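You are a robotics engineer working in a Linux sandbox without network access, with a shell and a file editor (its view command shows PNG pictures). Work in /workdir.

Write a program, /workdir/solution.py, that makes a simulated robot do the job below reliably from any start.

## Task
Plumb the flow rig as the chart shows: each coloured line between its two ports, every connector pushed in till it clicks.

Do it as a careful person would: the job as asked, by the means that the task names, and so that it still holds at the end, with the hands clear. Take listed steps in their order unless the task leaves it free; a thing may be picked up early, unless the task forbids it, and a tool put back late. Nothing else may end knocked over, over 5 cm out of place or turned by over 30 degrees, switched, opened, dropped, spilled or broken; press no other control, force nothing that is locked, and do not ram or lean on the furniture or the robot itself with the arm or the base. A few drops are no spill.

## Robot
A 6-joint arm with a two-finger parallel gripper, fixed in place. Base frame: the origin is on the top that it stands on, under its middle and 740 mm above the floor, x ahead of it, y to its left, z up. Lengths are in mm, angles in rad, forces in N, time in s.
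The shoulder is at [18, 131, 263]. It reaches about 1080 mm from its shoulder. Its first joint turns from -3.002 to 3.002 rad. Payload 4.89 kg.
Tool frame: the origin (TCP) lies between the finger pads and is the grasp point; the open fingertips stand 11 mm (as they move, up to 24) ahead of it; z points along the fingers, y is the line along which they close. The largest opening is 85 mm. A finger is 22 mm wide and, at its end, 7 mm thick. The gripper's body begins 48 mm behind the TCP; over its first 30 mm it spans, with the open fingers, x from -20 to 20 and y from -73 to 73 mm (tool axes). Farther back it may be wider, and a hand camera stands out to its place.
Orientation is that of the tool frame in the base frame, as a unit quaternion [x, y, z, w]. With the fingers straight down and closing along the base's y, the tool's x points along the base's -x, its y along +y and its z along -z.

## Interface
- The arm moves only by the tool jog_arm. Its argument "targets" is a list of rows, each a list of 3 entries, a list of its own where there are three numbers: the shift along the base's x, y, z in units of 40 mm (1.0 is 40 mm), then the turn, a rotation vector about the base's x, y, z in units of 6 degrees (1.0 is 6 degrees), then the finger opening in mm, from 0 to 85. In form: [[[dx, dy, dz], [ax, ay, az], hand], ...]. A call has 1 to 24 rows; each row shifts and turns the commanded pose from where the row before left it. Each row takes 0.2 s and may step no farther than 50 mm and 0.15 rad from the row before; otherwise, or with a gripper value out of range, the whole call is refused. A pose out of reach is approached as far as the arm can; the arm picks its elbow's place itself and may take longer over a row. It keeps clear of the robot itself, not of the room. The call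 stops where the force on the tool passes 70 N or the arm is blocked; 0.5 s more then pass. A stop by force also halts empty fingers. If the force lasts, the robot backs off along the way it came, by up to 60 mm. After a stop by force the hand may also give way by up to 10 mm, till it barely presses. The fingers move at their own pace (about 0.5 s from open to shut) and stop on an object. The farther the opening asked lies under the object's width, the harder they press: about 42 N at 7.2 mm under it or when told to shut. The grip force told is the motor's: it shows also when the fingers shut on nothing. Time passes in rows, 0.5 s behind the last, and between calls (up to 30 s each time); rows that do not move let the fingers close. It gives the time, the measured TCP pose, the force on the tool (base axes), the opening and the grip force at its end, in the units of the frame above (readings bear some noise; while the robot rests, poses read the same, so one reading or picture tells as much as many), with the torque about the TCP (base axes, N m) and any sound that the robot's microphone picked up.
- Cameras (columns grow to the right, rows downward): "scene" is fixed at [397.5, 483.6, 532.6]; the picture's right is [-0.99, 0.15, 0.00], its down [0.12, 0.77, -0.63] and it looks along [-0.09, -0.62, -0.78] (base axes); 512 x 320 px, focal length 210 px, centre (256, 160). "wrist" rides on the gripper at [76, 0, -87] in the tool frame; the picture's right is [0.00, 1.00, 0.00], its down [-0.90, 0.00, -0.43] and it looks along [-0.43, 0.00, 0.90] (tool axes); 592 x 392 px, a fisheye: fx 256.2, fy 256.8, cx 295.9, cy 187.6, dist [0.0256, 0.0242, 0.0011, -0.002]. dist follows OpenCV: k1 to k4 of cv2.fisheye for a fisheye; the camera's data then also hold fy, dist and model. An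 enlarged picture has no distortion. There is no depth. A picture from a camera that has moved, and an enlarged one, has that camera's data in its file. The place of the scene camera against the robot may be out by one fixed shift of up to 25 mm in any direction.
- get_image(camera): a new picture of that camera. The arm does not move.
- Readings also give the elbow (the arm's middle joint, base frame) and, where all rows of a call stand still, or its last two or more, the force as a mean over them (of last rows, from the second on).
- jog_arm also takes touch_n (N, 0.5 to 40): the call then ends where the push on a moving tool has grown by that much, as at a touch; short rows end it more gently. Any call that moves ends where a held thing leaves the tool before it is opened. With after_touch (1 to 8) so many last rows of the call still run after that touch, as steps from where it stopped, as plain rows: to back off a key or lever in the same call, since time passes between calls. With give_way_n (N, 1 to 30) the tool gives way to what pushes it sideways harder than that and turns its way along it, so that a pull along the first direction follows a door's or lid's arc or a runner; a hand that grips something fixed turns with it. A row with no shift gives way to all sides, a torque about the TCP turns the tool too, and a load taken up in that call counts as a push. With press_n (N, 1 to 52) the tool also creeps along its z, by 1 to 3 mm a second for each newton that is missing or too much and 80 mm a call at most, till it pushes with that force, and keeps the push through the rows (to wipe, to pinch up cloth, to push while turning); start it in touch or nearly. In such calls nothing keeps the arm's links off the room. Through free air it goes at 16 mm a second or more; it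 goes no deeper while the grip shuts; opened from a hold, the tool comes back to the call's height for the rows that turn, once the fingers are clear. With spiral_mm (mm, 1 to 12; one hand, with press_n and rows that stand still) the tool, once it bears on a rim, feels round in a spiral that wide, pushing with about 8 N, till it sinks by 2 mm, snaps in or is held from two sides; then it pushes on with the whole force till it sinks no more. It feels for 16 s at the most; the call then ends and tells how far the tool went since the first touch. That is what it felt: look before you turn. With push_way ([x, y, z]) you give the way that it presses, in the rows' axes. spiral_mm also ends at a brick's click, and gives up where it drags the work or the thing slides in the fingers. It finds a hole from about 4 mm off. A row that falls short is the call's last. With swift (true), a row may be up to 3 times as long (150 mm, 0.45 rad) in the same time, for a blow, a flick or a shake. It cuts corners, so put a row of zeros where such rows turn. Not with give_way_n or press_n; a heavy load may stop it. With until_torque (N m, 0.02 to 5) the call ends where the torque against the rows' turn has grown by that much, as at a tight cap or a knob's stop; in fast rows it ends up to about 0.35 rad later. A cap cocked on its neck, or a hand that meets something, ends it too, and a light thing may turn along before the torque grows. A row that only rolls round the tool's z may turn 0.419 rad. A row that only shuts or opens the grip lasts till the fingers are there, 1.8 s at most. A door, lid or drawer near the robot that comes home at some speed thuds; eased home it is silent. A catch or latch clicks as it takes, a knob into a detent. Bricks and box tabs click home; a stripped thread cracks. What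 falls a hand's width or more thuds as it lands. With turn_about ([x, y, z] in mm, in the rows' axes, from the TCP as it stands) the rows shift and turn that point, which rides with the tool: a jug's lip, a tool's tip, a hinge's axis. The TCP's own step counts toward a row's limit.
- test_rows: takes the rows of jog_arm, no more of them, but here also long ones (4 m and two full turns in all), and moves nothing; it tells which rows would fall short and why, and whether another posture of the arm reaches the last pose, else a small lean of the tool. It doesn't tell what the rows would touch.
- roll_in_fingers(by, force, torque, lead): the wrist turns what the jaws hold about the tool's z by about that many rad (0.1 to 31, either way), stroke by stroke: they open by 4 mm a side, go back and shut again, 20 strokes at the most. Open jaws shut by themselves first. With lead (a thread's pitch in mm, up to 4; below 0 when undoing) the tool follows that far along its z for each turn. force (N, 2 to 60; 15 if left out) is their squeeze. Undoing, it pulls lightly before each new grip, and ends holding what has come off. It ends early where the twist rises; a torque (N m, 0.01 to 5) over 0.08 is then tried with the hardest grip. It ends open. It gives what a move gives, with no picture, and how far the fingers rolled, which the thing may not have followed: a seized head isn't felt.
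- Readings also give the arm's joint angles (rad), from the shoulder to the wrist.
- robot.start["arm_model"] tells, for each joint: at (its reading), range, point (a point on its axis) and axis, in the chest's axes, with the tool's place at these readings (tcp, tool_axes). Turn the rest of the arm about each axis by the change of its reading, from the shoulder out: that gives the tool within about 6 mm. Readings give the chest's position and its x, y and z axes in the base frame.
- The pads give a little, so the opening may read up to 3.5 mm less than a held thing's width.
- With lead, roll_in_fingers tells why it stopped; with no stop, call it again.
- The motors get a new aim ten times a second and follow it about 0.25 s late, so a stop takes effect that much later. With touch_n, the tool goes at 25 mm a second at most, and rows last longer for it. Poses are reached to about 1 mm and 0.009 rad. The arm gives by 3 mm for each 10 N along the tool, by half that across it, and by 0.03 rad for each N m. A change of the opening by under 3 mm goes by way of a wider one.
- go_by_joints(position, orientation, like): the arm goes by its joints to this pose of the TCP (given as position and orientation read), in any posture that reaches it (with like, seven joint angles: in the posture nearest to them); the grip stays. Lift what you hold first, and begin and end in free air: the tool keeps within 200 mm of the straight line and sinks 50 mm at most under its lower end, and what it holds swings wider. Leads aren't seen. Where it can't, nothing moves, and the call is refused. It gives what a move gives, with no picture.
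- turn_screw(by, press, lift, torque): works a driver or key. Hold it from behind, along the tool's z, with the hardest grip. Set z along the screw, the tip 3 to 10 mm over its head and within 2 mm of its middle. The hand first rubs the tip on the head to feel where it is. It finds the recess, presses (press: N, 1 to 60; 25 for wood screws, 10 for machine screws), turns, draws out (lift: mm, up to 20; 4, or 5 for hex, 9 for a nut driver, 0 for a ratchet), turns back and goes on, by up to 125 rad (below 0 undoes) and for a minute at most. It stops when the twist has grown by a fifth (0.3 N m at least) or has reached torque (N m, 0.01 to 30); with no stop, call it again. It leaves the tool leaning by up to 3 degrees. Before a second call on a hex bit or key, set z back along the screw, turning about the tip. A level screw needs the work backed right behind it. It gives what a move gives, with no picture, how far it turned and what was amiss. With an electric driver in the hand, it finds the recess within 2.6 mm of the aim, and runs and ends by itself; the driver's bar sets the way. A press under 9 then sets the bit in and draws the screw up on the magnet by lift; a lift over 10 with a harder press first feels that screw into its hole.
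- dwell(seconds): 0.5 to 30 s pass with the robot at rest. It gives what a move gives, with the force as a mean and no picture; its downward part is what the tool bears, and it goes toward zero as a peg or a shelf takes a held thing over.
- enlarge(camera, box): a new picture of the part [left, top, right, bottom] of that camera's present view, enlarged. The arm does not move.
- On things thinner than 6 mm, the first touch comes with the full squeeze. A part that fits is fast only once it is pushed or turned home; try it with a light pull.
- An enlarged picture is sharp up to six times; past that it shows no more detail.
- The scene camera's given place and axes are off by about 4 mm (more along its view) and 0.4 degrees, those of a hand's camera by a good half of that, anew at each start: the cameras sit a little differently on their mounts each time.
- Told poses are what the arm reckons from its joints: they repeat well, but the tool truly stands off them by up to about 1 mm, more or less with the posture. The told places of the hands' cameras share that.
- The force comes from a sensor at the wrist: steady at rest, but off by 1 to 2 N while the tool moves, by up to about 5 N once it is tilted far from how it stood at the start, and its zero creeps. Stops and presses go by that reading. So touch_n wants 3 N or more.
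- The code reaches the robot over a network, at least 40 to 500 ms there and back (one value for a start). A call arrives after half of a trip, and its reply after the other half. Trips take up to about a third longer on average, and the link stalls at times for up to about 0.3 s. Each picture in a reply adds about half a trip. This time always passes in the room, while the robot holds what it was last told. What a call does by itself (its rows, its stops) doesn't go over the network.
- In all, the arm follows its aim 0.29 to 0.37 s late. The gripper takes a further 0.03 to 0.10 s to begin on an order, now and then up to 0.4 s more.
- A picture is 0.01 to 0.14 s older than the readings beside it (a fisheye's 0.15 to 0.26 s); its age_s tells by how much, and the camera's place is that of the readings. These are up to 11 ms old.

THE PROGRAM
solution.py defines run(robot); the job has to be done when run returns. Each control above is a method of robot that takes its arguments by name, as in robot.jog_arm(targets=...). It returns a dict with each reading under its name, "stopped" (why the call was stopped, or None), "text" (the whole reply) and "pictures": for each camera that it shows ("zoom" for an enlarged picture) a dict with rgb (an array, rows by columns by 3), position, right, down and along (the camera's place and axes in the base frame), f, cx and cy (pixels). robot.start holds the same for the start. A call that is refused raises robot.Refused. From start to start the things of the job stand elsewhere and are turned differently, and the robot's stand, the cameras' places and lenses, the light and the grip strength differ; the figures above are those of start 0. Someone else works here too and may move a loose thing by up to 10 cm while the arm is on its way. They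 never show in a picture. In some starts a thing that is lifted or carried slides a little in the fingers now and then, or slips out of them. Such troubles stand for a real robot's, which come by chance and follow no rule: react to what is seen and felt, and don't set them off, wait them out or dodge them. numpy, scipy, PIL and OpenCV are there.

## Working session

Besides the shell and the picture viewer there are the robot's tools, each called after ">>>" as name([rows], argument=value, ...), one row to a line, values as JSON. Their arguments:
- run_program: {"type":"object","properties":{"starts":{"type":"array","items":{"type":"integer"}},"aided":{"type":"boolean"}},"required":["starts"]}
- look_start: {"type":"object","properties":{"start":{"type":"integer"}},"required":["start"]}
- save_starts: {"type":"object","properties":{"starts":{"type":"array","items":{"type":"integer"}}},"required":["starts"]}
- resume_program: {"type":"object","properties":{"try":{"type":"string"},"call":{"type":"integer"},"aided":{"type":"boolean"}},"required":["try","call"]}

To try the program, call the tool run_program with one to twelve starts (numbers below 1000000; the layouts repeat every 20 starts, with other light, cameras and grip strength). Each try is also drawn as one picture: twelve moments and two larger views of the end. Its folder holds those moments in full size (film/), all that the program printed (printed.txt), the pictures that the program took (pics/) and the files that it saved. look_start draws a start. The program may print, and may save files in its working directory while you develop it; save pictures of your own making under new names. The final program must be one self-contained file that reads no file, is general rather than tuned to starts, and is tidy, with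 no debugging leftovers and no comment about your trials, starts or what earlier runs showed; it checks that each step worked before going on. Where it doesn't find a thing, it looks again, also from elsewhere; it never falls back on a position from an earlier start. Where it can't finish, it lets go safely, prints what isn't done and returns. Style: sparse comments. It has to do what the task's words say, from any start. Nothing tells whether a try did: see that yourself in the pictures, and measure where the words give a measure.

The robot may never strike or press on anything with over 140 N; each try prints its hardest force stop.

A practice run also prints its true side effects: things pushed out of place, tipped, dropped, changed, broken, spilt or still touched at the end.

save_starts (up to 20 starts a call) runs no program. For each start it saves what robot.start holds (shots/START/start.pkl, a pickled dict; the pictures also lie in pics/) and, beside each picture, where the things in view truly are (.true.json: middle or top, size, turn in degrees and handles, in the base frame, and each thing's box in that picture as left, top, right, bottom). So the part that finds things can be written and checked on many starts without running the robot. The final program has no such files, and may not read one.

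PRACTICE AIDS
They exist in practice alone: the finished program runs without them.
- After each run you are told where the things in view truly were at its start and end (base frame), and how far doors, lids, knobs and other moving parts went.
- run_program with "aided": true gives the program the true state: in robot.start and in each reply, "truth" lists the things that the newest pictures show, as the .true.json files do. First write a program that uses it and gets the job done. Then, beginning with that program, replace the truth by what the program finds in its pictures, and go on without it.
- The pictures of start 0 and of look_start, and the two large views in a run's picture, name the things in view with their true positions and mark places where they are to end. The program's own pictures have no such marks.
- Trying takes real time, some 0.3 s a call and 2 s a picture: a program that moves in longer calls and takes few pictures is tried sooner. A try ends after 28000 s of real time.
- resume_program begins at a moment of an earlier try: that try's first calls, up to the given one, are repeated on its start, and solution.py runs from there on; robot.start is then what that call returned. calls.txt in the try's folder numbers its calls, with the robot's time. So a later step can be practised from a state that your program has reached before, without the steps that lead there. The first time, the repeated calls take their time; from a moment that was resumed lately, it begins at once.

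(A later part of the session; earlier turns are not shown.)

```bash
cd /workdir && cat src/d_hand.py
```

```text
class Rig:
    """The ports in their order, the colour that each takes, those that are plugged, and where a grip has failed."""

    def __init__(self, ports, colours):
        self.ports, self.colours, self.plugged, self.missed = ports, colours, set(), []

    def missed_at(self, point):
        return any(np.linalg.norm(point - m) < 10 for m in self.missed)

    def ports_of(self, colour):
        return [k for k, c in enumerate(self.colours) if c == colour]

    def open_ports(self, colour):
        return [k for k in self.ports_of(colour) if k not in self.plugged]

    def zone(self, colour):
        """The stretch of the bench that a line hangs over once it is plugged."""
        left, right = self.ports_of(colour)
        return self.ports[left][0] - 35, self.ports[right][0] + 35

    def seated(self, k):
        return Connector(self.colours[k], self.ports[k], axes_along(-EY))

    def obstacles(self):
        """Points on the modules, on the bottles that stand on them and below each plugged connector."""
        profile = [(0, z) for z in range(0, 95, 10)] + [(-20, z) for z in range(90, 150, 10)]
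        profile += [(y, 162) for y in range(-26, -70, -10)]
        points = [(x, y, z) for x in np.arange(self.ports[0][0] - 40, self.ports[-1][0] + 45, 8) for y, z in profile]
        points += [(self.ports[k][0] + x, y, z) for k in self.plugged
                   for x in (-6, 6) for y in range(0, 48, 8) for z in range(0, 55, 10)]
        return np.array(points)


# The lean of the fingers keeps the hand off the bottles; the body's front stands out past them.
HOLD_TILT = np.radians(13)
HOLD_AT = np.array([18.6, 0.0, -19.9])
OPENING = 19.0
TRAVEL_HEIGHT = 115.0
HANG_HEIGHT = 410.0
BENCH_DEPTH = 310.0

# The hand with its fingers at OPENING, as boxes in the tool frame: x from, x to, half width, z from, z to.
HAND_BOXES = np.array([(-11, 11, 17, 0, 24), (-15, 15, 24, -12, 18), (-15, 15, 42, -35, -12), (-20, 20, 56, -55, -35),
                       (-20, 20, 72, -100, -55), (-40, 40, 40, -230, -100), (-58, -33, 16, -126, -82),
                       (40, 104, 17, -130, -84)], float)


def hand_fits(arm, rig, at, axes):
    x, y, z = ((rig.obstacles() - at) @ axes).T[:, :, None]
    x0, x1, half, z0, z1 = HAND_BOXES.T
    hits = (x > x0 - 3) & (x < x1 + 3) & (abs(y) < half + 3) & (z > z0 - 3) & (z < z1 + 3)
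    return not hits.any() and arm.reaches(at, axes) and arm.reaches([*at[:2], TRAVEL_HEIGHT], axes)


def grip_pose(connector, backward=False, yaw=0.0, roll=0.0):
    """Where the hand stands to take a lying connector; backward, the camera is on the side of its nose."""
    way = turn(EZ * yaw) @ connector.nose * (-1 if backward else 1)
    frame = axes_along(way) @ turn(EX * roll)
    at = connector.middle + frame @ (EX * BODY_LEN / 2 - HOLD_AT) + EZ * 12 * abs(roll)
    return at, hand_axes(way, HOLD_TILT, roll)


def twists(arm, at, axes):
    """Whether the wrist has to go the long way round from a pose to face the rig."""
    here, facing = arm.joints_for(at, axes), arm.joints_for(at, hand_axes(-EY, HOLD_TILT))
    return facing is not None and abs(here[-1] - facing[-1]) > np.pi


def grip_style(arm, rig, connector, backward):
    """The plainest (backward, yaw, roll) with which the hand gets at the connector, or None."""
    plainest = None
    for yaw, roll in ((0, 0), (0.15, 0), (-0.15, 0), (0, 0.1), (0, -0.1), (0, 0.2), (0, -0.2)):
        pose = grip_pose(connector, backward, yaw, roll)
        if hand_fits(arm, rig, *pose):
            if backward or not twists(arm, *pose):
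                return backward, yaw, roll
            plainest = plainest or (backward, yaw, roll)
    return plainest


def fingers_fit(bench, colour, at, way, half_width):
    """Whether nothing lies on this piece of a line, or beside it where the fingers come down."""
    reach = OPENING / 2
    litter = (bench.covered(bench.lines[colour], at, way, (-12, 13), (half_width + 3, reach + 8))
              + bench.covered(bench.others[colour], at, way, (-12, 13), (0, reach + 8))
              + bench.covered(bench.bodies, at, way, (-12, 13), (reach + 8, reach + 13)))
    return litter < 14


def travel(arm, at, axes, **options):
    """Goes up, over and down to a pose."""
    height = max(TRAVEL_HEIGHT, at[2])
    start = np.array([*arm.at[:2], np.clip(arm.at[2], TRAVEL_HEIGHT, TRAVEL_HEIGHT + 30)])
    over = np.array([*at[:2], min(height, TRAVEL_HEIGHT + 30)])
    if min(arm.at[2], height) > TRAVEL_HEIGHT + 30:
        arm.move(at, axes=axes, **options)
    else:
        arm.move((start, arm.axes), (over, axes), (at, axes), **options)


def lower_to(arm, at, axes):
    """Feels for the bench with the open fingers, then lifts their tips off it: they reach farther as they shut."""
    arm.move(at + EZ * 16, axes=axes, pace=20)
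    free = arm.force
    arm.nudge(at - EZ * 2.5 - arm.at, rows=9, touch_n=5)
    if arm.at[2] > at[2] + 4:
        raise Trouble("something lies under the fingers")
    arm.nudge(EZ * (1.3 + np.clip((arm.force - free)[2], 0, 15) / STIFFNESS))


def look_closely(arm, connector, style):
    """The connector as two near views show it, and a map of what lies round it."""
    at, axes = grip_pose(connector, *style)
    spots = [at + axes @ [0, side, 0] + EZ * 70 for side in (28, -28, 0)]
    views = []
    for spot in [s for s in spots if arm.reaches(s, axes)][:2]:
        if views:
            arm.move(spot, axes=axes)
        else:
            travel(arm, spot, axes, grip=50 if spot[1] < 75 else 85)
        views.append(arm.look_at(connector.middle, 52))
    middle = connector.middle[:2]
    bench = BenchMap(views, middle - 60, middle + 60)
    near = [c for c in bench.connectors(connector.colour) if c.matches(connector, 22)]
    if not near:
        raise Trouble("the connector is no longer where it was seen")
    found = min(near, key=lambda c: np.linalg.norm(c.middle - connector.middle))
    found = found.refined(views, [3, 3, 4, 0.001, 0.15, 0.15], 5)
    if found.score < 0.5 or not 3 < found.middle[2] < 30:
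        raise Trouble("the connector was not seen clearly")
    return found, BenchMap(views, middle - 60, middle + 60, found.middle[2])


def held_as_seen(view, held, spread, search=4):
    return held.carried(*view.tool).refined([view], spread, search, held_outline).relative(*view.tool)


def holding(arm):
    return arm.grip == 0 and abs(arm.gap - 2 * BODY_R) < 2


def pick(arm, rig, connector, backward=False):
    """Takes a connector off the bench; returns how it sits in the hand."""
    rig.missed.append(connector.middle)
    seen, bench = look_closely(arm, connector, grip_style(arm, rig, connector, backward))
    style = grip_style(arm, rig, seen, backward)
    if style is None or not fingers_fit(bench, seen.colour, seen.middle, seen.nose, BODY_R):
        raise Trouble("there is no room for the fingers")
    at, axes = grip_pose(seen, *style)
    arm.move(at + EZ * 45, axes=axes, grip=OPENING)
    lower_to(arm, at, axes)
    arm.set_grip(0)
    if not holding(arm):
        raise Trouble("the fingers did not close on the connector")
    rig.missed.pop()
    held = Connector(seen.colour, turn(EY * (np.pi - HOLD_TILT)).T @ HOLD_AT, turn(EY * (np.pi - HOLD_TILT)).T)
    if backward:
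        return Connector(seen.colour, held.at - held.nose * BODY_LEN, held.axes @ turn(EZ * np.pi))
    held.at = held.at + held.axes[:, 2] * ((seen.at - arm.at) @ arm.axes - held.at) @ held.axes[:, 2]
    return held_as_seen(arm.look_at(seen.middle, 30), held, [3, 1, 0.01, 0.001, 0.05, 0.005])


def let_go(arm):
    arm.set_grip(OPENING + 3)
    arm.move(arm.at + EZ * 35, pace=15)


def put_down(arm, at, axes):
    travel(arm, at + EZ * 30, axes, pace=30)
    arm.move(at + EZ * 10, axes=axes, pace=10)
    arm.nudge(at + EZ * 0.5 - arm.at, rows=5, touch_n=6)
    let_go(arm)


def aloft(arm, *place):
    """A pose at a high place; near the robot and far from it, the hand has to roll to get there."""
    for roll in (0, 0.2, -0.2, 0.4, -0.4, 0.6, -0.6, 0.8, -0.8):
        axes = hand_axes(-EY, HOLD_TILT, roll)
        if arm.reaches(place, axes, (0.4, 2.7)):
            return np.array(place, float), axes
    return None


def laying_path(arm, tail, head):
    """Poses that set a hanging line's free end down at x = tail and lay its tube round toward x = head."""
    path = [aloft(arm, tail + (head - tail) * share, y, z)
            for share, y, z in ((0, 25, HANG_HEIGHT), (0, 25, 378), (0.15, 65, 342), (0.55, 125, 270), (1, 135, 190))]
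    return None if None in path else path


def lay_out(arm, path):
    """Lifts the held line clear of the others, glides over without setting it swinging, and lays it down."""
    rises = ([aloft(arm, x, 70, z) for z in (230, 335, 350, 365, 380, HANG_HEIGHT)]
             for x in np.linspace(arm.at[0], path[0][0][0], 12))
    rise = next((r for r in rises if None not in r), [aloft(arm, path[0][0][0], 70, 230) or path[0]])
    arm.move(np.array([*arm.at[:2], TRAVEL_HEIGHT]), *rise, pace=30)
    at, axes, (goal, goal_axes) = arm.at, arm.axes, path[0]
    shares = np.linspace(0, 1, 21)[1:]
    arm.move(*[(at + (goal - at) * s, turn(rotvec(goal_axes @ axes.T) * s) @ axes)
               for s in shares - np.sin(2 * np.pi * shares) / (2 * np.pi)], pace=49)
    arm.move(*path[1:], pace=20)


def port_axes(arm, port, held):
    """The hand's axes that point the held connector into a port, rolled so that the arm works at ease."""
    nose = held.nose
    tilt = np.clip(np.arctan2(nose[2], -nose[0]), HOLD_TILT - 0.04, HOLD_TILT + 0.3)
    for elbow in ((0.55, 2.66), (0.2, 2.76)):
        for roll in (0, -0.1, 0.1, -0.2, 0.2, -0.3, 0.3):
            axes = hand_axes(-EY, tilt, roll)
            if all(arm.reaches(port + shift - axes @ held.tip, axes, elbow) for shift in ([0, -15, 0], [0, 45, 45])):
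                return axes
    raise Trouble("the port is out of reach")


def feel_port(arm, port, held, axes):
    """Touches the panel just under the hole, which fixes the depth; a picture then shows hole and connector."""
    up = np.cross(axes[:, 1], EY)
    under = port - 6 * up - axes @ held.tip
    arm.move(under + 18 * EY, axes=axes, pace=15)
    held = held_as_seen(arm.look_at(port + 25 * EY, 36), held, [4, 1, 0.3, 0.001, 0.1, 0.005], 6)
    arm.move(port - 6 * up - axes @ held.tip + 7 * EY, axes=axes, pace=6, touch_n=5)
    touched = arm.nudge(-14 * EY, rows=24, rest=0, touch_n=3.5)
    if not touched or not holding(arm):
        raise Trouble("the connector did not touch the panel")
    view = arm.look_at(port + 18 * EY, 32)
    (hole, _), fit = track((port, np.column_stack([np.cross(EY, up), EY, up])), [3, 0.01, 3, 0.001, 0.001, 0.001],
                           [view], [view.darkness()], port_outline, 4, (1, 0.6, 0.4, 0.3))
    seen = held.carried(*view.tool)
    seen.at = seen.at - EY * seen.tip[1]
    seen = seen.refined([view], [0.01, 1, 4, 0.001, 0.1, 0.005], 5, held_outline)
    goal = arm.at + hole - seen.tip
    arm.nudge(4 * EY, rest=0)
    return (hole, goal) if min(fit, seen.score) > 0.6 else None, seen.relative(*view.tool)


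def push_home(arm, goal):
    """Pushes the connector in from goal, where its tip is at the mouth of the hole; returns how deep it got."""
    arm.move(goal + 11 * EY, pace=8)
    for out in (6, 3, 1):
        arm.nudge((goal + out * EY - arm.at) * [0.6, 1, 0.6], rows=2)
    free = arm.force
    arm.nudge(-4.5 * EY, rows=4)
    if (goal - arm.at)[1] > 1.2:
        arm.nudge(-10.5 * EY, rows=10, touch_n=18)
    depth = (goal - arm.at)[1]
    arm.nudge(EY * np.clip((arm.force - free)[1] - 2, 0, 30) / STIFFNESS)
    return depth


def plug(arm, rig, held, k):
    """Carries the held connector to its port and pushes it in till it clicks."""
    port = rig.ports[k]
    axes = port_axes(arm, port, held)
    travel(arm, np.array([port[0], 95, TRAVEL_HEIGHT]), axes, pace=30)
    for _ in range(5):
        if not holding(arm):
            raise Trouble("the connector slipped out")
        aim, held = feel_port(arm, port, held, axes)
        axes = port_axes(arm, port, held)
        if (axes @ held.nose)[1] > -0.99:
            raise Trouble("the connector has turned in the fingers")
        if aim is None or (arm.axes @ held.nose)[1] > -0.9985 and np.linalg.norm(rotvec(axes.T @ arm.axes)) > 0.03:
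            continue
        rig.ports[k], goal = aim
        arm.heard = ""
        depth = push_home(arm, goal)
        if depth > 3:
            clicked = "snap" in arm.heard
            rig.plugged.add(k)
            let_go(arm)
            if not clicked or depth < NOSE_LEN - 1.5:
                check_plug(arm, rig, k)
            return
        arm.move(goal + 8 * EY, pace=4)
    raise Trouble("the connector did not go in")


def check_plug(arm, rig, k):
    """Looks whether the connector sits flush in its port and pushes it home if not; True if it needed nothing."""
    flush = rig.seated(k)
    held = flush.relative(*grip_pose(flush))
    axes = port_axes(arm, rig.ports[k], held)
    at, untouched = flush.at - axes @ held.at, True
    inward = np.sign(rig.ports[-1][0] / 2 - at[0])
    for aside in (0, 25, 0, 40):
        travel(arm, at + [inward * aside, 28, 45], axes, grip=50)
        seen = flush.refined([arm.look_at(flush.middle, 36)], [6, 1.5, 0.3, 0.001, 0.05, 0.05], 6)
        gap = seen.at[1]
        if seen.score < 0.5 or gap > NOSE_LEN + 1:
            continue
        if gap < 2:
            return untouched
        untouched = False
        arm.move(at + [0, gap + 2, 45], grip=OPENING)
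        arm.move(at + [0, gap + 2, 0], pace=5, touch_n=6)
        arm.set_grip(0)
        if holding(arm):
            arm.nudge(-EY * (gap + 5), rows=12, touch_n=20)
            arm.nudge(3 * EY)
        let_go(arm)
    rig.plugged.discard(k)
    return False
```

```bash
cd /workdir && cat src/a_geo.py
```

```text
"""Plumbs the flow rig: reads the chart, then clicks each connector into its port."""
import cv2
import numpy as np
from scipy.ndimage import map_coordinates
from scipy.spatial.transform import Rotation

EX, EY, EZ = np.eye(3)

# The hand, in the tool frame.
CAMERA_AT = np.array([75.6, 0.0, -87.4])
CAMERA_AXES = np.array([[0, 1, 0], [-0.9026, 0, -0.4305], [-0.4305, 0, 0.9026]]).T
TIP_OPEN = 11.0
STIFFNESS = 3.5  # N per mm that the arm gives

# A connector, measured along its axis from the front of its coloured body.
BODY_R, BODY_LEN, BOOT_LEN, NOSE_LEN, TUBE_R = 6.0, 24.0, 8.0, 9.0, 2.0
HOLE_R, RING_RADII = 2.6, (8.25, 9.2)
HUES = {"red": 0.0, "blue": 127.0, "green": 208.0, "yellow": 277.0}


class Trouble(Exception):
    """A step did not work."""


def unit(v):
    v = np.asarray(v, float)
    return v / (np.linalg.norm(v, axis=-1, keepdims=True) + 1e-12)


def turn(rotvec):
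    return Rotation.from_rotvec(rotvec).as_matrix()


def rotvec(matrix):
    return Rotation.from_matrix(matrix).as_rotvec()


def wrap(angle):
    return (angle + np.pi) % (2 * np.pi) - np.pi


def axes_along(direction):
    """Axes whose x is the direction and whose y is level."""
    x = unit(direction)
    y = unit(np.cross(EZ, x))
    return np.column_stack([x, y, np.cross(x, y)])


def hand_axes(forward, tilt=0.0, roll=0.0):
    """Fingers down, the camera behind them, the fingertips leaning forward by tilt."""
    return axes_along(forward) @ turn(EX * roll) @ turn(EY * (np.pi - tilt))


def heading(axes):
    return np.arctan2(axes[1, 1], axes[0, 1])


class View:
    """A picture and the camera that took it."""

    def __init__(self, picture, frame, mount):
        self.rgb = picture["rgb"].astype(np.float32)
        self.f, self.centre = picture["f"], np.array([picture["cx"], picture["cy"]])
        told = np.column_stack([picture[k] for k in ("right", "down", "along")])
        axes = turn(rotvec(frame[1].T @ told @ CAMERA_AXES.T))
        at = (np.asarray(picture["position"]) - frame[0]) @ frame[1] - axes @ CAMERA_AT
        self.tool = at, axes
        self.eye, self.axes = at + axes @ mount[0], axes @ mount[1]
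        grey = self.rgb.mean(2)
        self.white = np.median(self.rgb[grey >= np.median(grey)], axis=0)

    def project(self, points):
        d = (points - self.eye) @ self.axes
        return self.centre + self.f * d[..., :2] / np.maximum(d[..., 2:], 1e-3)

    def ray(self, pixels):
        d = (np.asarray(pixels, float) - self.centre) / self.f
        return unit(np.concatenate([d, np.ones_like(d[..., :1])], -1) @ self.axes.T)

    def scale(self, point):
        return self.f / ((point - self.eye) @ self.axes[:, 2])

    def shows(self, pixels, margin=1):
        high, wide = self.rgb.shape[:2]
        x, y = pixels[..., 0], pixels[..., 1]
        return (x > margin) & (y > margin) & (x < wide - 1 - margin) & (y < high - 1 - margin)

    def resample(self, points):
        """White-balanced colours at a grid of points, and where the picture has them."""
        pixels = self.project(points).astype(np.float32)
        return cv2.remap(self.rgb / self.white.astype(np.float32), pixels, None, cv2.INTER_LINEAR), self.shows(pixels)

    def darkness(self):
        return 1 - (self.rgb / self.white).mean(2)

    def colourfulness(self, colour):
        r, g, b = np.moveaxis(self.rgb / self.white, 2, 0)
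        return {"red": r - (g + b) / 2, "green": g - 0.7 * r - 0.3 * b,
                "blue": b - 0.7 * r - 0.3 * g, "yellow": (r + g) / 2 - b}[colour]


def tints(balanced):
    """For each line colour, how strongly each pixel has it: 0.3 on a tube, 0.8 or more on a connector."""
    log = np.log(balanced + 0.03)
    a, b = log[..., 0] - log[..., 1], log[..., 2] - log[..., 1]
    strength = np.hypot(a, b) * (balanced.max(-1) > 0.2)
    hue = np.arctan2(b, a)
    return {c: strength * (abs(wrap(hue - np.float32(np.radians(h)))) < 0.42) for c, h in HUES.items()}


def edge_offsets(signal, pixels, normals, reach):
    """How far along each normal the signal falls most steeply, and how steeply."""
    steps = np.arange(-reach - 0.5, reach + 0.6, 0.5)
    spots = pixels[:, None] + normals[:, None] * steps[:, None]
    fall = -np.diff(map_coordinates(signal, [spots[..., 1], spots[..., 0]], order=1, mode="nearest"), axis=1) * 2
    steps = (steps[1:] + steps[:-1]) / 2
    best = (fall * (1 - 0.5 * (steps / (reach + 1)) ** 2)).argmax(1)
    peak = fall[np.arange(len(best)), best]
    mass = np.clip(fall - 0.5 * peak[:, None], 0, None) * (abs(steps - steps[best, None]) < 3)
    return (mass * steps).sum(1) / (mass.sum(1) + 1e-9), peak


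def best_shift(signal, pixels, normals, reach):
    """The shift of a whole outline that lays it on the most edges."""
    down, right = np.gradient(cv2.GaussianBlur(signal, (0, 0), max(1.0, reach / 30)))
    steps = np.linspace(-reach, reach, 61)
    shifts = np.stack(np.meshgrid(steps, steps), -1).reshape(-1, 2)
    spots = np.clip(np.round(pixels[:, None] + shifts).astype(int), 0, np.array(signal.shape[::-1]) - 1)
    fall = -right[spots[..., 1], spots[..., 0]] * normals[:, :1] - down[spots[..., 1], spots[..., 0]] * normals[:, 1:]
    return shifts[(np.sign(fall) * np.sqrt(abs(fall))).sum(0).argmax()]


def track(pose, spread, views, signals, outline, search, reaches):
    """Moves a rigid model till its outline lies on falling edges of the signals.

    Returns its pose and the share of the outline that fits. search and reaches are in mm;
    spread is how uncertain the given pose is, along and about its own axes.
    """
    signals = [cv2.GaussianBlur(s.astype(np.float32), (0, 0), 0.8) for s in signals]
    spread, x = np.asarray(spread, float), np.zeros(6)

    def place(x):
        return pose[0] + pose[1] @ (x * spread)[:3], pose[1] @ turn((x * spread)[3:])

    def misfit(x):
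        at, axes = place(x)
        return np.concatenate([np.sum((v.project(at + m @ axes.T) - p) * n, 1) for v, m, p, n in marks])

    for stage, reach in enumerate(reaches):
        at, axes = place(x)
        marks, peaks = [], []
        for view, signal in zip(views, signals):
            model, normals = outline(view, at, axes)
            pixels = view.project(at + model @ axes.T)
            keep = view.shows(pixels, 3)
            if keep.sum() < 6:
                continue
            model, normals, pixels = model[keep], normals[keep], pixels[keep]
            scale = view.scale(at + axes @ model.mean(0))
            if stage == 0 and search:
                pixels = pixels + best_shift(signal, pixels, normals, search * scale)
            offsets, peak = edge_offsets(signal, pixels, normals, max(2.0, reach * scale))
            marks.append((view, model, pixels + normals * offsets[:, None], normals))
            peaks.append(peak)
        if not marks:
            return pose, 0.0
        peaks = np.concatenate(peaks)
        clear = np.clip(peaks / max(np.percentile(peaks, 70), 0.02), 0, 1) ** 2
        for give in ((30, 8, 2, 1) if stage < len(reaches) - 2 else (2, 1, 0.6)):
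            miss = misfit(x)
            slope = np.column_stack([(misfit(x + 1e-3 * e) - miss) / 1e-3 for e in np.eye(6)])
            weight = clear / (1 + (miss / give) ** 2)
            x = x - np.linalg.solve(slope.T @ (slope * weight[:, None]) + np.eye(6), slope.T @ (miss * weight) + x)
    return place(x), float(np.mean((abs(misfit(x)) < 1.2) & (clear > 0.03)))


def image_normals(view, points, tangents, outward):
    pixels = view.project(points)
    along = view.project(points + 0.1 * tangents) - pixels
    normals = unit(along[:, ::-1] * [-1, 1])
    return normals * np.sign(np.sum(normals * (view.project(points + 0.1 * outward) - pixels), 1))[:, None]


def finger_outline(view, at, axes):
    """Edges of the open fingers against the bench, from the camera's place on the hand."""
    edges = [((11, 44.3, TIP_OPEN - 2.8), (11, 48, TIP_OPEN - 2.8), EZ, 6),
             ((7, 42.65, TIP_OPEN), (-5, 42.65, TIP_OPEN), -EY, 10),
             ((-11, 42.9, TIP_OPEN - 6), (-11, 42.9, TIP_OPEN - 18), -EY, 12)]
    side = np.array([1, np.sign(view.rgb.shape[1] / 2 - view.centre[0]), 1])
    model = np.vstack([np.linspace(a, b, n) for a, b, _, n in edges]) * side - CAMERA_AT
    tangents = np.vstack([np.tile(unit(np.subtract(b, a)), (n, 1)) for a, b, _, n in edges]) * side
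    outward = np.vstack([np.tile(o, (n, 1)) for _, _, o, n in edges]) * side
    return model, image_normals(view, at + model @ axes.T, tangents @ axes.T, outward @ axes.T)


def port_outline(view, at, axes):
    """A port's hole and the top of its ring, as seen between the shut fingers; its face is the xz plane."""
    angles = np.concatenate([np.linspace(0, 2 * np.pi, 30, endpoint=False), *[np.linspace(1.15, np.pi - 1.15, 10)] * 2])
    radial = np.column_stack([np.cos(angles), 0 * angles, np.sin(angles)])
    model = radial * np.repeat([HOLE_R, *RING_RADII], [30, 10, 10])[:, None]
    outward = radial * np.repeat([1, -1, 1], [30, 10, 10])[:, None] @ axes.T
    return model, image_normals(view, at + model @ axes.T, np.cross(outward, axes[:, 1]), outward)


def circle(along, radius, angles):
    return np.column_stack([np.full(len(angles), along), radius * np.cos(angles), radius * np.sin(angles)])


def connector_outline(view, at, axes):
    """The silhouette of a connector's body, and the edge between its boot and its tube."""
    angles = np.arange(0, 2 * np.pi, 0.1)
    rims = np.vstack([circle(0, BODY_R, angles), circle(1 - BODY_LEN, BODY_R, angles),
                      circle(-BODY_LEN, BODY_R - 1, angles)])
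    pixels = view.project(at + rims @ axes.T)
    hull = cv2.convexHull(pixels.astype(np.float32), returnPoints=False)[:, 0]
    hull = np.append(hull, hull[0])
    run = np.append(0, np.cumsum(np.linalg.norm(np.diff(pixels[hull], axis=0), axis=1)))
    stops = np.linspace(0, run[-1], 80, endpoint=False)
    model = np.column_stack([np.interp(stops, run, rims[hull, k]) for k in range(3)])
    points = view.project(at + model @ axes.T)
    normals = unit((np.roll(points, 1, 0) - np.roll(points, -1, 0))[:, ::-1] * [-1, 1])
    normals *= np.sign(np.sum(normals * (points - points.mean(0)), 1))[:, None]
    eye = (view.eye - at) @ axes
    across = unit(np.cross(EX, eye))
    keep = (model[:, 0] > -BODY_LEN / 2) | (abs(model @ across) > 4.4)
    boot = circle(-BODY_LEN - BOOT_LEN, TUBE_R + 0.1, np.arctan2(eye[2], eye[1]) + np.linspace(-0.7, 0.7, 9))
    back = unit(view.project(at - 40 * axes[:, 0]) - view.project(at))
    return np.vstack([model[keep], boot]), np.vstack([normals[keep], np.tile(back, (len(boot), 1))])


def held_outline(view, at, axes):
    """The part of a connector's outline that the pads leave free."""
    model, normals = connector_outline(view, at, axes)
    keep = (abs(model[:, 1]) < 4.7) & ((model[:, 0] > -1) | (model[:, 0] < -BODY_LEN - 1))
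    return model[keep], normals[keep]


class Arm:
    """Moves and looks in a frame of our choosing."""

    def __init__(self, robot):
        self.robot, self.reading, self.model = robot, robot.start, robot.start["arm_model"]
        self.chest = np.array(robot.start["chest position"]), np.array(robot.start["chest axes"]).T
        self.lens = robot.start["pictures"]["wrist"]
        self.frame = np.zeros(3), np.eye(3)
        self.mount = CAMERA_AT, CAMERA_AXES
        self.grip, self.heard = 85.0, ""

    @property
    def at(self):
        return (np.array(self.reading["position"]) - self.frame[0]) @ self.frame[1]

    @property
    def axes(self):
        return self.frame[1].T @ Rotation.from_quat(self.reading["orientation"]).as_matrix()

    @property
    def force(self):
        return np.array(self.reading.get("mean force", self.reading["contact_force"])) @ self.frame[1]

    @property
    def gap(self):
        return self.reading["finger_gap"]

    def reframe(self, at, axes):
        self.frame = self.frame[0] + self.frame[1] @ at, self.frame[1] @ axes

    def joints_for(self, at, axes):
        """Joint angles for a pose in the arm's present posture, or None if it has none."""
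        chest_at, chest_axes = self.chest
        goal = (self.frame[0] + self.frame[1] @ at - chest_at) @ chest_axes
        goal_axes = chest_axes.T @ self.frame[1] @ axes
        m = self.model
        q = np.array(m["at"])
        shoulder, tcp = np.array(m["point"][0]), np.array(m["tcp"])
        swing = wrap(np.arctan2(*(goal - shoulder)[1::-1]) - np.arctan2(*(tcp - shoulder)[1::-1]))
        q[0] += swing
        q[-1] += wrap(swing - heading(goal_axes) + heading(np.array(m["tool_axes"]).T))
        for _ in range(40):
            spin, shift, pivots, hinges = np.eye(3), np.zeros(3), [], []
            for point, axis, change in zip(np.array(m["point"]), np.array(m["axis"]), q - m["at"]):
                pivots.append(spin @ point + shift)
                hinges.append(spin @ axis)
                spin = spin @ turn(axis * change)
                shift = pivots[-1] - spin @ point
            tip = spin @ tcp + shift
            miss = np.append((goal - tip) / 300, rotvec(goal_axes @ (spin @ np.array(m["tool_axes"]).T).T))
            if np.linalg.norm(miss) < 1e-3:
                q[-1] = wrap(q[-1])
                return q
            slope = np.vstack([np.cross(hinges, tip - np.array(pivots)).T / 300, np.transpose(hinges)])
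            step = slope.T @ np.linalg.solve(slope @ slope.T + 1e-4 * np.eye(6), miss)
            q += step / max(1.0, abs(step).max() / 0.3)
        return None

    def reaches(self, at, axes, elbow=(0.2, 2.74)):
        """Whether a pose keeps the joints off their ends, and the elbow off the mast behind the base."""
        q = self.joints_for(np.asarray(at, float), axes)
        if q is None:
            return False
        low, high = np.array(self.model["range"]).T
        inside = np.all((low == high) | ((q > low + 0.05) & (q < high - 0.05)))
        return inside and elbow[0] < q[3] < elbow[1] and q[1] > -0.24

    def jog(self, steps, **options):
        """Runs (shift, turn) steps; returns the reason if they were stopped."""
        rows = [[list(self.frame[1] @ shift / 40), list(np.degrees(self.frame[1] @ spin) / 6), self.grip]
                for shift, spin in steps]
        calls = int(np.ceil(len(rows) / 24))
        for k in range(calls):
            part = rows[k * len(rows) // calls:(k + 1) * len(rows) // calls]
            self.reading = self.robot.jog_arm(targets=part, **options)
            self.heard += str(self.reading.get("heard", "")) + " "
            if self.reading["stopped"]:
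                break
        return self.reading["stopped"]

    def nudge(self, shift, rows=1, rest=2, **options):
        still = np.zeros(3)
        return self.jog([(np.asarray(shift, float) / rows, still)] * rows + [(still, still)] * rest, **options)

        self.grip = float(opening)
        self.nudge(np.zeros(3))

    def move(self, *stops, axes=None, pace=45.0, grip=None, exact=True, **options):
        """Goes through places, or (place, axes) pairs, turning the way that the wrist allows."""
        self.grip = self.grip if grip is None else float(grip)
        at, now, wrist = self.at, self.axes, self.reading["joint angles"][-1]
        steps = []
        for stop in stops:
            goal, goal_axes = stop if isinstance(stop, tuple) else (stop, now if axes is None else axes)
            goal = np.asarray(goal, float)
            yaw = wrap(heading(goal_axes) - heading(now))
            joints = self.joints_for(goal, goal_axes)
            if joints is not None:
                yaw += 2 * np.pi * np.round((wrist - joints[-1] - yaw) / (2 * np.pi))
                wrist = joints[-1]
            lean = rotvec(turn(-yaw * EZ) @ goal_axes @ now.T)
            count = int(np.ceil(max(np.linalg.norm(goal - at) / pace, np.hypot(yaw, np.linalg.norm(lean)) / 0.13, 1)))
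            spins = [turn(EZ * yaw * s) @ turn(lean * s) for s in np.linspace(0, 1, count + 1)]
            steps += [((goal - at) / count, rotvec(b @ a.T)) for a, b in zip(spins, spins[1:])]
            at, now = goal, goal_axes
        stopped = self.jog(steps + [(np.zeros(3), np.zeros(3))] * 2, **options)
        if stopped or exact and np.linalg.norm(self.at - at) > 12:
            raise Trouble(stopped or "the arm fell short of its goal")

    def tile(self, box):
        picture = self.robot.enlarge(camera="wrist", box=[int(round(b)) for b in box])["pictures"]["zoom"]
        return View(picture, self.frame, self.mount)

    def look_at(self, point, radius):
        """An enlarged picture of a ball round the point."""
        d = ((point - self.at) @ self.axes - self.mount[0]) @ self.mount[1]
        angle = np.arctan2(np.hypot(d[0], d[1]), d[2])
        bent = angle * (1 + sum(k * angle ** (2 * i + 2) for i, k in enumerate(self.lens["dist"])))
        middle = np.array([self.lens["cx"], self.lens["cy"]]) + self.lens["f"] * bent * unit(d[:2])
        half = np.clip(self.lens["f"] * radius / np.linalg.norm(d), 48, 190)
        middle = np.clip(middle, half, np.array(self.lens["rgb"].shape[1::-1]) - half)
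        return self.tile([*(middle - half), *(middle + half)])

    def calibrate(self):
        """Finds from the open fingers how the camera sits on its mount."""
        self.mount = CAMERA_AT, CAMERA_AXES
        views = [self.look_at(self.at + self.axes @ [0, side * 45, 0], 24) for side in (-1, 1)]
        at, axes = views[0].tool
        (seen_at, seen_axes), fit = track((at + axes @ CAMERA_AT, axes), [3, 3, 3, 0.004, 0.004, 0.004], views,
                                          [v.darkness() for v in views], finger_outline, 7, (0.7, 0.5, 0.3, 0.3))
        back = seen_axes.T @ axes
        shift = seen_axes.T @ (at + axes @ CAMERA_AT - seen_at)
        if fit < 0.8 or np.linalg.norm(shift) > 12:
            return False
        self.mount = CAMERA_AT + shift, back @ CAMERA_AXES
        return True
```

```bash
cd /workdir && cat src/b_see.py src/c_rig.py; cat dev/x_dbg.py dev/x_log.py dev/mm.py
```

```text
class Connector:
    """at is the middle of its body's front; the nose points along the x of axes."""

    def __init__(self, colour, at, axes, score=1.0):
        self.colour, self.at, self.axes, self.score = colour, at, axes, score

    @property
    def nose(self):
        return self.axes[:, 0]

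    @property
    def middle(self):
        return self.at - self.nose * BODY_LEN / 2

    @property
    def tip(self):
        return self.at + self.nose * NOSE_LEN

    def carried(self, at, axes):
        """From the tool's frame to the frame that the tool stands in."""
        return Connector(self.colour, at + axes @ self.at, axes @ self.axes, self.score)

    def relative(self, at, axes):
        return Connector(self.colour, (self.at - at) @ axes, axes.T @ self.axes, self.score)

    def matches(self, other, within):
        return self.colour == other.colour and np.linalg.norm(self.middle - other.middle) < within

    def refined(self, views, spread, search, outline=connector_outline):
        (at, axes), fit = track((self.at, self.axes), spread, views, [v.colourfulness(self.colour) for v in views],
                                outline, search, (2.5, 1.5, 1.0, 0.5, 0.35))
        return Connector(self.colour, at, axes, fit)


def disc(diameter):
    size = int(round(diameter)) | 1
    return cv2.getStructuringElement(cv2.MORPH_ELLIPSE, (size, size))


class BenchMap:
    """What the views show at a height over the bench, at a pixel a millimetre."""

    def __init__(self, views, low, high, height=5.0):
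        self.views, self.low = views, np.array(low, float)
        xs, ys = np.arange(low[0], high[0]), np.arange(low[1], high[1])
        strips = [tints(self.strip(xs, part, height)) for part in np.array_split(ys, len(xs) * len(ys) // 200000 + 1)]
        self.tints = {c: np.vstack([s.pop(c) for s in strips]) for c in HUES}
        self.lines = {c: (t > 0.2).astype(np.uint8) for c, t in self.tints.items()}
        self.others = {c: sum(m for o, m in self.lines.items() if o != c) for c in HUES}
        self.bodies = cv2.morphologyEx((sum(self.tints.values()) > 0.5).astype(np.uint8), cv2.MORPH_OPEN, disc(7))

    def strip(self, xs, ys, height):
        """Each spot's colour from the view that shows it in most detail, unless the dark hand hides it there."""
        x, y = np.meshgrid(xs, ys)
        points = np.dstack([x, y, np.full(x.shape, height)])
        image, sharpest = np.ones(points.shape, np.float32), np.zeros(x.shape)
        for view in self.views:
            colours, shown = view.resample(points)
            detail = shown * view.f * view.eye[2] ** 2 / np.sum((points - view.eye) ** 2, axis=2)
            detail *= np.where(cv2.erode((colours.max(2) > 0.3).astype(np.uint8), disc(3)), 1, 0.01)
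            better = detail > sharpest
            image[better], sharpest[better] = colours[better], detail[better]
        return cv2.GaussianBlur(image, (0, 0), 0.6)

    def sample(self, layer, points):
        cells = points[..., :2] - self.low
        return map_coordinates(layer, [cells[..., 1], cells[..., 0]], np.float32, order=1)

    def covered(self, layer, at, way, along, across):
        """How many mm2 of a layer lie in two strips, one on either side of a line through at."""
        s, w = np.meshgrid(np.arange(*along), np.arange(*across) + 0.5)
        axes = axes_along(way * [1, 1, 0])
        return sum(self.sample(layer, at + np.dstack([s, side * w, 0 * s]) @ axes.T).sum() for side in (-1, 1))

    def follow(self, colour, at, way):
        """Points 4 mm apart along a tube."""
        tube = np.maximum(np.clip(self.tints[colour] / 0.3, 0, 1), 0.5 * self.others[colour]).astype(np.float32)
        tube = cv2.GaussianBlur(tube, (0, 0), 1.2)
        bends, angle, path = np.linspace(-0.5, 0.5, 21), np.arctan2(way[1], way[0]), [at * [1, 1, 0] + EZ * TUBE_R]
        for _ in range(110):
            ways = np.column_stack([np.cos(angle + bends), np.sin(angle + bends), 0 * bends])
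            ahead = self.sample(tube, path[-1] + ways[:, None] * np.array([3, 6, 9, 12])[:, None]).mean(1)
            k = (ahead - 0.2 * bends ** 2).argmax()
            if ahead[k] < 0.2:
                break
            angle += bends[k]
            path.append(path[-1] + 4 * ways[k])

    def connectors(self, colour):
        """Connectors of a colour, the clearest first."""
        tint = self.tints[colour]
        solid = np.clip((tint - 0.45) / 0.25, 0, 1).astype(np.float32)
        pale = np.clip((tint - 0.12) / 0.1, 0, 1).astype(np.float32)
        crossed = np.float32(0.6) * self.others[colour]
        body = np.array([(s, w) for s in np.arange(-10, 11, 2.5) for w in (-4, 0, 4)])
        boot = np.array([(s, w) for s in (-15, -17, -19) for w in (-1, 1)])
        tube = np.array([(s, 0) for s in (-23, -26, -29)])
        around = np.array([(s, w) for s in (-9, -3, 3, 9) for w in (-9.5, 9.5)] + [(17, -4), (17, 0), (17, 4), (20, 0)]
                          + [(-20, -6), (-20, 6), (-28, 0)])
        angles = np.arange(0, 2 * np.pi, np.pi / 18)
        spins = np.array([[np.cos(angles), np.sin(angles)], [-np.sin(angles), np.cos(angles)]]).transpose(2, 0, 1)
        shifts = np.stack(np.meshgrid(*[np.arange(-10, 11, 2.0)] * 2), -1).reshape(-1, 1, 1, 2)
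        cores = cv2.morphologyEx((solid > 0.5).astype(np.uint8), cv2.MORPH_OPEN, disc(5))
        count, labels, stats, _ = cv2.connectedComponentsWithStats(cores)
        filled, found = np.maximum(solid, crossed), []
        for k in np.argsort(-stats[:, 4]):
            if k == 0 or not 45 < stats[k, 4] < 1300:
                continue
            left = np.argwhere(labels == k)[:, ::-1] + self.low
            for _ in range(2):
                seed = left[np.linalg.norm(left - left.mean(0), axis=1).argmin()]

                def mean(layer, shape):
                    return self.sample(layer, seed + shifts + shape @ spins).mean(-1)

                score = (0.55 * (mean(solid, body) + mean(filled, body)) / 2 + 0.3 * mean(filled, boot)
                         + 0.15 * mean(np.maximum(pale, crossed), tube) - 0.8 * mean(solid, around))
                i, j = np.unravel_index(score.argmax(), score.shape)
                middle, nose = np.append(seed + shifts[i, 0, 0], BODY_R), np.append(spins[j, 0], 0)
                found.append(Connector(colour, middle + nose * BODY_LEN / 2, axes_along(nose), score[i, j]))
                left = left[np.any(abs((left - middle[:2]) @ spins[j].T + [4, 0]) > [20, 9], axis=1)]
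                if len(left) < 90:
                    break
        kept = []
        for c in sorted(found, key=lambda c: -c.score):
            if c.score > 0.5 and all(np.linalg.norm(c.middle - k.middle) > 11 for k in kept):
                kept.append(c)
        return kept


def ring_guesses(view):
    """Where the rings with a hole in the middle are, by their size in the picture."""
    grey = view.rgb.mean(2)
    shade = grey / (cv2.morphologyEx(cv2.GaussianBlur(grey, (0, 0), 1), cv2.MORPH_CLOSE, np.ones((25, 25))) + 1)
    contours, tree = cv2.findContours((shade < 0.84).astype(np.uint8), cv2.RETR_TREE, cv2.CHAIN_APPROX_NONE)
    guesses = []
    for contour, (_, _, child, _) in zip(contours, tree[0] if contours else []):
        if len(contour) < 40 or child < 0 or tree[0][child][2] < 0 or len(contours[child]) < 30:
            continue
        middle, size, _ = cv2.fitEllipse(contour)
        if abs(cv2.contourArea(contour) / (np.pi / 4 * size[0] * size[1]) - 1) > 0.06:
            continue
        if shade[int(round(middle[1])), int(round(middle[0]))] > 0.7:
            continue
        ray = view.ray(middle)
        rims = [cv2.convexHull(c)[:, 0] for c in (contour, contours[child])]
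        widths = [np.arccos((view.ray(r) @ view.ray(r).T).min()) for r in rims]
        guesses.append(view.eye + ray * 2 * sum(RING_RADII) / sum(widths))
    return guesses


def ports_in(views):
    """The ports that at least two of the views show from different places."""
    sightings = []
    for view in views:
        for guess in ring_guesses(view):
            ray = unit(guess - view.eye)
            sightings.append((guess, view.eye, ray, np.eye(3) - np.outer(ray, ray)))
    pairs = []
    for i, a in enumerate(sightings):
        for b in sightings[:i]:
            if a[2] @ b[2] < 0.985 and np.linalg.norm(a[1] - b[1]) > 20:
                point = np.linalg.solve(a[3] + b[3], a[3] @ a[1] + b[3] @ b[1])
                slack = max(np.linalg.norm(point - s[0]) / np.linalg.norm(point - s[1]) for s in (a, b))
                if slack < 0.06 and np.linalg.norm(a[3] @ (point - a[1])) < 1.5:
                    pairs.append(point)
    ports = []
    while pairs:
        near = np.linalg.norm(np.array(pairs) - pairs[0], axis=1) < 20
        ports.append(np.median(np.array(pairs)[near], axis=0))
        pairs = [p for p, n in zip(pairs, near) if not n]
    return np.array(ports).reshape(-1, 3)


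def chart_dots(view, above):
    """The chart's port dots along the rig's x, as (place, colour); None unless they form a full row."""
    high, wide = view.rgb.shape[:2]
    rays = view.ray(np.dstack(np.meshgrid(np.arange(wide), np.arange(high))))
    over_rig = (rays[..., 1] < -0.2) & (view.eye[2] - rays[..., 2] * (view.eye[1] + 45) / rays[..., 1].clip(None, -0.2) > above)
    dots = []
    for colour, tint in tints(cv2.GaussianBlur(view.rgb, (0, 0), 0.7) / view.white).items():
        depth = cv2.distanceTransform(((tint > 0.5) & over_rig).astype(np.uint8), cv2.DIST_L2, 5)
        for _ in range(2):
            y, x = np.unravel_index(depth.argmax(), depth.shape)
            dots.append((x, y, depth[y, x], colour))
            cv2.circle(depth, (int(x), int(y)), int(3 * depth[y, x]) + 2, 0, -1)
    spots, sizes = np.array([d[:2] for d in dots], float), np.array([d[2] for d in dots])
    off_row = abs((spots - spots.mean(0)) @ np.linalg.svd(spots - spots.mean(0))[2][1])
    if sizes.min() < max(2.5, 0.55 * sizes.max()) or off_row.max() > sizes.mean():
        return None
    rays = view.ray(spots)
    return sorted(zip(rays[:, 0] / -rays[:, 1], [d[3] for d in dots]))


def grouping(places):
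    """Which gaps in a row of ports lie between modules."""
    gaps = np.diff(places)
    return list(gaps > 1.4 * gaps.min())


SAFE_HEIGHT = 460.0
RIG_TOP = 175.0


def wide_look(arm):
    """Enlarged pictures of all that the camera sees past the fingers."""
    return [arm.tile([left, top, left + 150, top + 150]) for left in (14, 152, 290, 428) for top in (0, 138)]


def connectors_round(arm, spot):
    bench = BenchMap(wide_look(arm), spot[:2] - 760, spot[:2] + 760)
    return [c for colour in HUES for c in bench.connectors(colour)]


def find_lines(arm):
    """Looks round from high up for the loose lines; the frame is put on them, its y toward their tails."""
    start = arm.at * [1, 1, 0]
    arm.move(start + EZ * max(arm.at[2], SAFE_HEIGHT), grip=85, exact=False)
    earlier, sure = [], []
    for swing in (0, 0.5, -0.5):
        out = turn(EZ * swing) @ unit(start)
        spot = (480 * out if swing else start) + EZ * SAFE_HEIGHT
        for yaw in (0, 0.8, -0.8, -1.6, 1.6):
            arm.move(spot, axes=hand_axes(turn(EZ * yaw) @ out), exact=False)
            seen = connectors_round(arm, spot)
            # Only what lies on the bench keeps its place on the map from one view to the next.
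            sure += [c for c in seen if any(c.matches(e, 14) for e in earlier) and not any(c.matches(s, 14) for s in sure)]
            earlier += seen
            groups = [[b for b in sure if np.linalg.norm(a.at - b.at) < 450 and a.nose @ b.nose > 0.3] for a in sure]
            group = max(groups, key=len, default=[])
            if len(group) >= 5:
                ahead = unit(sum(c.nose for c in group))
                arm.reframe(np.mean([c.at for c in group], 0) * [1, 1, 0], axes_along(np.cross(EZ, ahead)))
                return
    raise Trouble("the lines were not found")


def calibrate_camera(arm):
    arm.move([0, 90, SAFE_HEIGHT], axes=hand_axes(-EY), exact=False)
    for place in ([0, 90, 200], [-70, 60, 170], [60, 130, 170]):
        arm.move(place, axes=hand_axes(-EY), grip=85, exact=False)
        if arm.calibrate():
            return
    raise Trouble("the fingers were not seen clearly")


def find_ports(arm):
    """Returns the ports in their order; the frame is put at the foot of the first, its y out of their faces."""
    views = []
    for x, y, z in ((-110, 30, 180), (90, 30, 180), (-10, 0, 200), (-220, 20, 170), (170, 10, 190), (0, 100, 220)):
        axes = hand_axes(-EY, 0.7)
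        if not arm.reaches([x, y, z], axes):
            continue
        arm.move([x, y, z], axes=axes, exact=False)
        views += [arm.tile([left, 50, left + 170, 220]) for left in (70, 164, 258, 352)]
        ports = ports_in(views)
        if len(ports) < 2 * len(HUES):
            continue
        along = np.linalg.svd(ports[:, :2] - ports[:, :2].mean(0))[2][0]
        axes = axes_along(np.append(along * np.sign(along[0]), 0))
        local = ports @ axes
        if len(ports) == 2 * len(HUES) and abs(local - np.median(local, 0))[:, 1:].max() < 4:
            origin = np.array([local[:, 0].min(), np.median(local[:, 1]), 0])
            arm.reframe(axes @ origin, axes)
            return [np.array([x, 0, np.median(local[:, 2])]) for x in np.sort(local[:, 0]) - origin[0]]
    raise Trouble("the row of ports was not found")


def read_chart(arm, ports):
    """The line colour of each port."""
    middle = (ports[0][0] + ports[-1][0]) / 2
    for x, y, z in ((0, 70, 400), (-70, 40, 380), (70, 110, 420), (-20, 160, 400)):
        arm.move([middle + x, y, z], axes=hand_axes(-EY, 0.85), exact=False)
        dots = chart_dots(arm.tile([140, 20, 452, 260]), RIG_TOP)
        if dots and grouping([d[0] for d in dots]) == grouping([p[0] for p in ports]):
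            return [d[1] for d in dots]
    raise Trouble("the chart could not be read")


import time as _time
np.set_printoptions(suppress=True,precision=1,linewidth=200)
_A=[None]
def _d(c): return f"{c.colour[0].upper()}({c.middle[0]:.0f},{c.middle[1]:.0f},{np.degrees(np.arctan2(c.nose[1],c.nose[0])):.0f}d)"
def _say(*a): print(f"[{_A[0].reading['time_s']:.0f}s #{_A[0].robot.n}]",*a,file=_F,flush=True)
_F=open('debug.txt','w')
def _wrap(name,before=None,after=None):
    fn=globals()[name]
    def w(*a,**k):
        if before: before(*a,**k)
        try: r=fn(*a,**k)
        except Trouble as t:
            if name in('work','check_plug'): _say('TROUBLE',t)
            raise
        if after: after(r,*a,**k)
        return r
    globals()[name]=w
_m=[0]
def _img(b):
    h,w=b.bodies.shape; return b.strip(b.low[0]+np.arange(w),b.low[1]+np.arange(h),5.0)
def _loose(r,rig,bench):
    _m[0]+=1
    im=(_img(bench)[...,::-1]*200).clip(0,255).astype(np.uint8).copy()
    for c in r:
        p=(c.tip[:2]-bench.low);q=(c.tip+c.nose*8)[:2]-bench.low
        cv2.line(im,tuple(p.astype(int).tolist()),tuple(q.astype(int).tolist()),(255,0,255),2)
    cv2.imwrite(f'map{_m[0]:02d}.png',im)
    _say(f'map{_m[0]}',' '.join(_d(c) for c in r))
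_wrap('loose_connectors',after=_loose)
_wrap('work')
def _h(h): 
    R=turn(EY*(np.pi-HOLD_TILT)); return f"{R@h.at-HOLD_AT} pitch {np.degrees(np.arcsin((R@h.nose)[2])):.1f} fit {h.score:.2f}"
_wrap('pick',before=lambda arm,rig,c,b=False:_say('pick',_d(c),'backward' if b else ''),after=lambda r,arm,*a:_say(' held',_h(r),'gap',arm.gap,'t',_n[0]))
_wrap('look_closely',after=lambda r,*a:_say(' close',_d(r[0]),f'z {r[0].middle[2]:.1f} pitch {np.degrees(np.arcsin(r[0].nose[2])):.0f} fit {r[0].score:.2f}',a[2]))
_wrap('put_down',before=lambda arm,at,axes:_say('put_down',at))
_wrap('plug',before=lambda arm,rig,h,k:_say('plug',k))
_wrap('feel_port',after=lambda r,arm,port,*a:_say(' feel',None if r[0] is None else r[0][0]-port,_h(r[1]),'t',_n[0]))
_wrap('push_home',after=lambda r,arm,goal:_say(' depth',round(r,1),arm.heard.split(),arm.at-goal))
_wrap('check_plug',after=lambda r,arm,rig,k:(not r) and _say(' check',k,r,k in rig.plugged,'t',_n[0]))
_wrap('draw_out',after=lambda r,arm,rig,b,c,t:_say('draw_out',c,len(t),r))
_wrap('lay_out',before=lambda arm,path:_say('lay_out',path[0][0]))
_wrap('lower_to',after=lambda r,arm,at,axes:_say(' low',arm.at-at,arm.force))
_wrap('shift',after=lambda r,*a:r or _say('no shift'))
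_wrap('read_chart',after=lambda r,arm,ports:_say('rig',arm.frame[0],round(np.degrees(heading(arm.frame[1]))-90,1),''.join(c[0] for c in r),arm.mount[0]-CAMERA_AT))
_Arm=Arm
def Arm(robot):
    _A[0]=_Arm(Logged(robot)); return _A[0]
def _end(r,arm,rig):
    b=map_bench(arm,rig); cv2.imwrite('final.png',(_img(b)[...,::-1]*200).clip(0,255).astype(np.uint8))
    _say('DONE cpu',round(_time.process_time()))
_wrap('plumb',after=_end)


class Logged:
    def __init__(self, robot):
        self._r=robot; self.start=robot.start; self.Refused=robot.Refused; self.n=0
        self.f=open('replies.txt','w')
    def __getattr__(self,name):
        fn=getattr(self._r,name)
        def call(**kw):
            self.n+=1
            r=fn(**kw)
            if name!='enlarge':
                k={a:b for a,b in kw.items() if a!='targets'}
                t=kw.get('targets')
                if t: k['rows']=len(t); k['sum']=(np.sum([x[0] for x in t],0)*40).round(1).tolist(); k['grip']=t[-1][2]
                self.f.write(f"#{self.n} {name} {k}\n{r['text']}\n"); self.f.flush()
            return r
        return call


_track=track
_n=[0]
def track(pose, spread, views, signals, outline, search, reaches):
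    (at,axes),fit=_track(pose, spread, views, signals, outline, search, reaches)
    _n[0]+=1
    for j,view in enumerate(views):
        im = (view.rgb*200/view.white.mean()).clip(0,255).astype(np.uint8)[..., ::-1].copy()
        m, n = outline(view, at, axes)
        for p in view.project(at + m @ axes.T):
            if abs(p).max()<5000: cv2.circle(im, tuple(np.round(p*16).astype(int).tolist()), 16, (255, 0, 255), -1, cv2.LINE_AA, 4)
        cv2.putText(im,f'{fit:.2f}',(500,20),0,0.6,(0,0,255),2)
        cv2.imwrite(f't{_n[0]:03d}_{j}_{outline.__name__[:4]}.jpg', im)
    return (at,axes),fit
import sys,glob,cv2,numpy as np
# mm.py RUN start:map,map start:map ...
ims=[]
for a in sys.argv[2:]:
    s,ms=a.split(':')
    for m in ms.split(','):
        im=cv2.imread(f'/workdir/runs/{sys.argv[1]}_start{s}/map{int(m):02d}.png')
        if im.shape[1]>1000: im=im[60:,160:]
        im=im[:340,50:750].copy(); cv2.putText(im,f'{s}:{m}',(5,330),0,.8,(0,0,0),2); ims.append(np.pad(im,((0,3),(0,3),(0,0))))
n=3 if len(ims)>4 else 2
while len(ims)%n: ims.append(ims[0]*0)
m=np.vstack([np.hstack(ims[i:i+n]) for i in range(0,len(ims),n)])
s=min(1,1560/m.shape[1]); cv2.imwrite('/workdir/dev/a.png',cv2.resize(m,None,fx=s,fy=s,interpolation=cv2.INTER_AREA))
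```

```bash
cd /workdir && python3 dev/mm.py 021 5:1,2,3,4,5,6,7,8,9,10,11,12 ; grep -n "passed its limit" runs/021_start5/replies.txt | cut -c1-400
```

```text
5807:stopped in row 1: the force on the tool passed its limit at 70 N (the readings are from after the stop); the commanded pose is now the measured one
```

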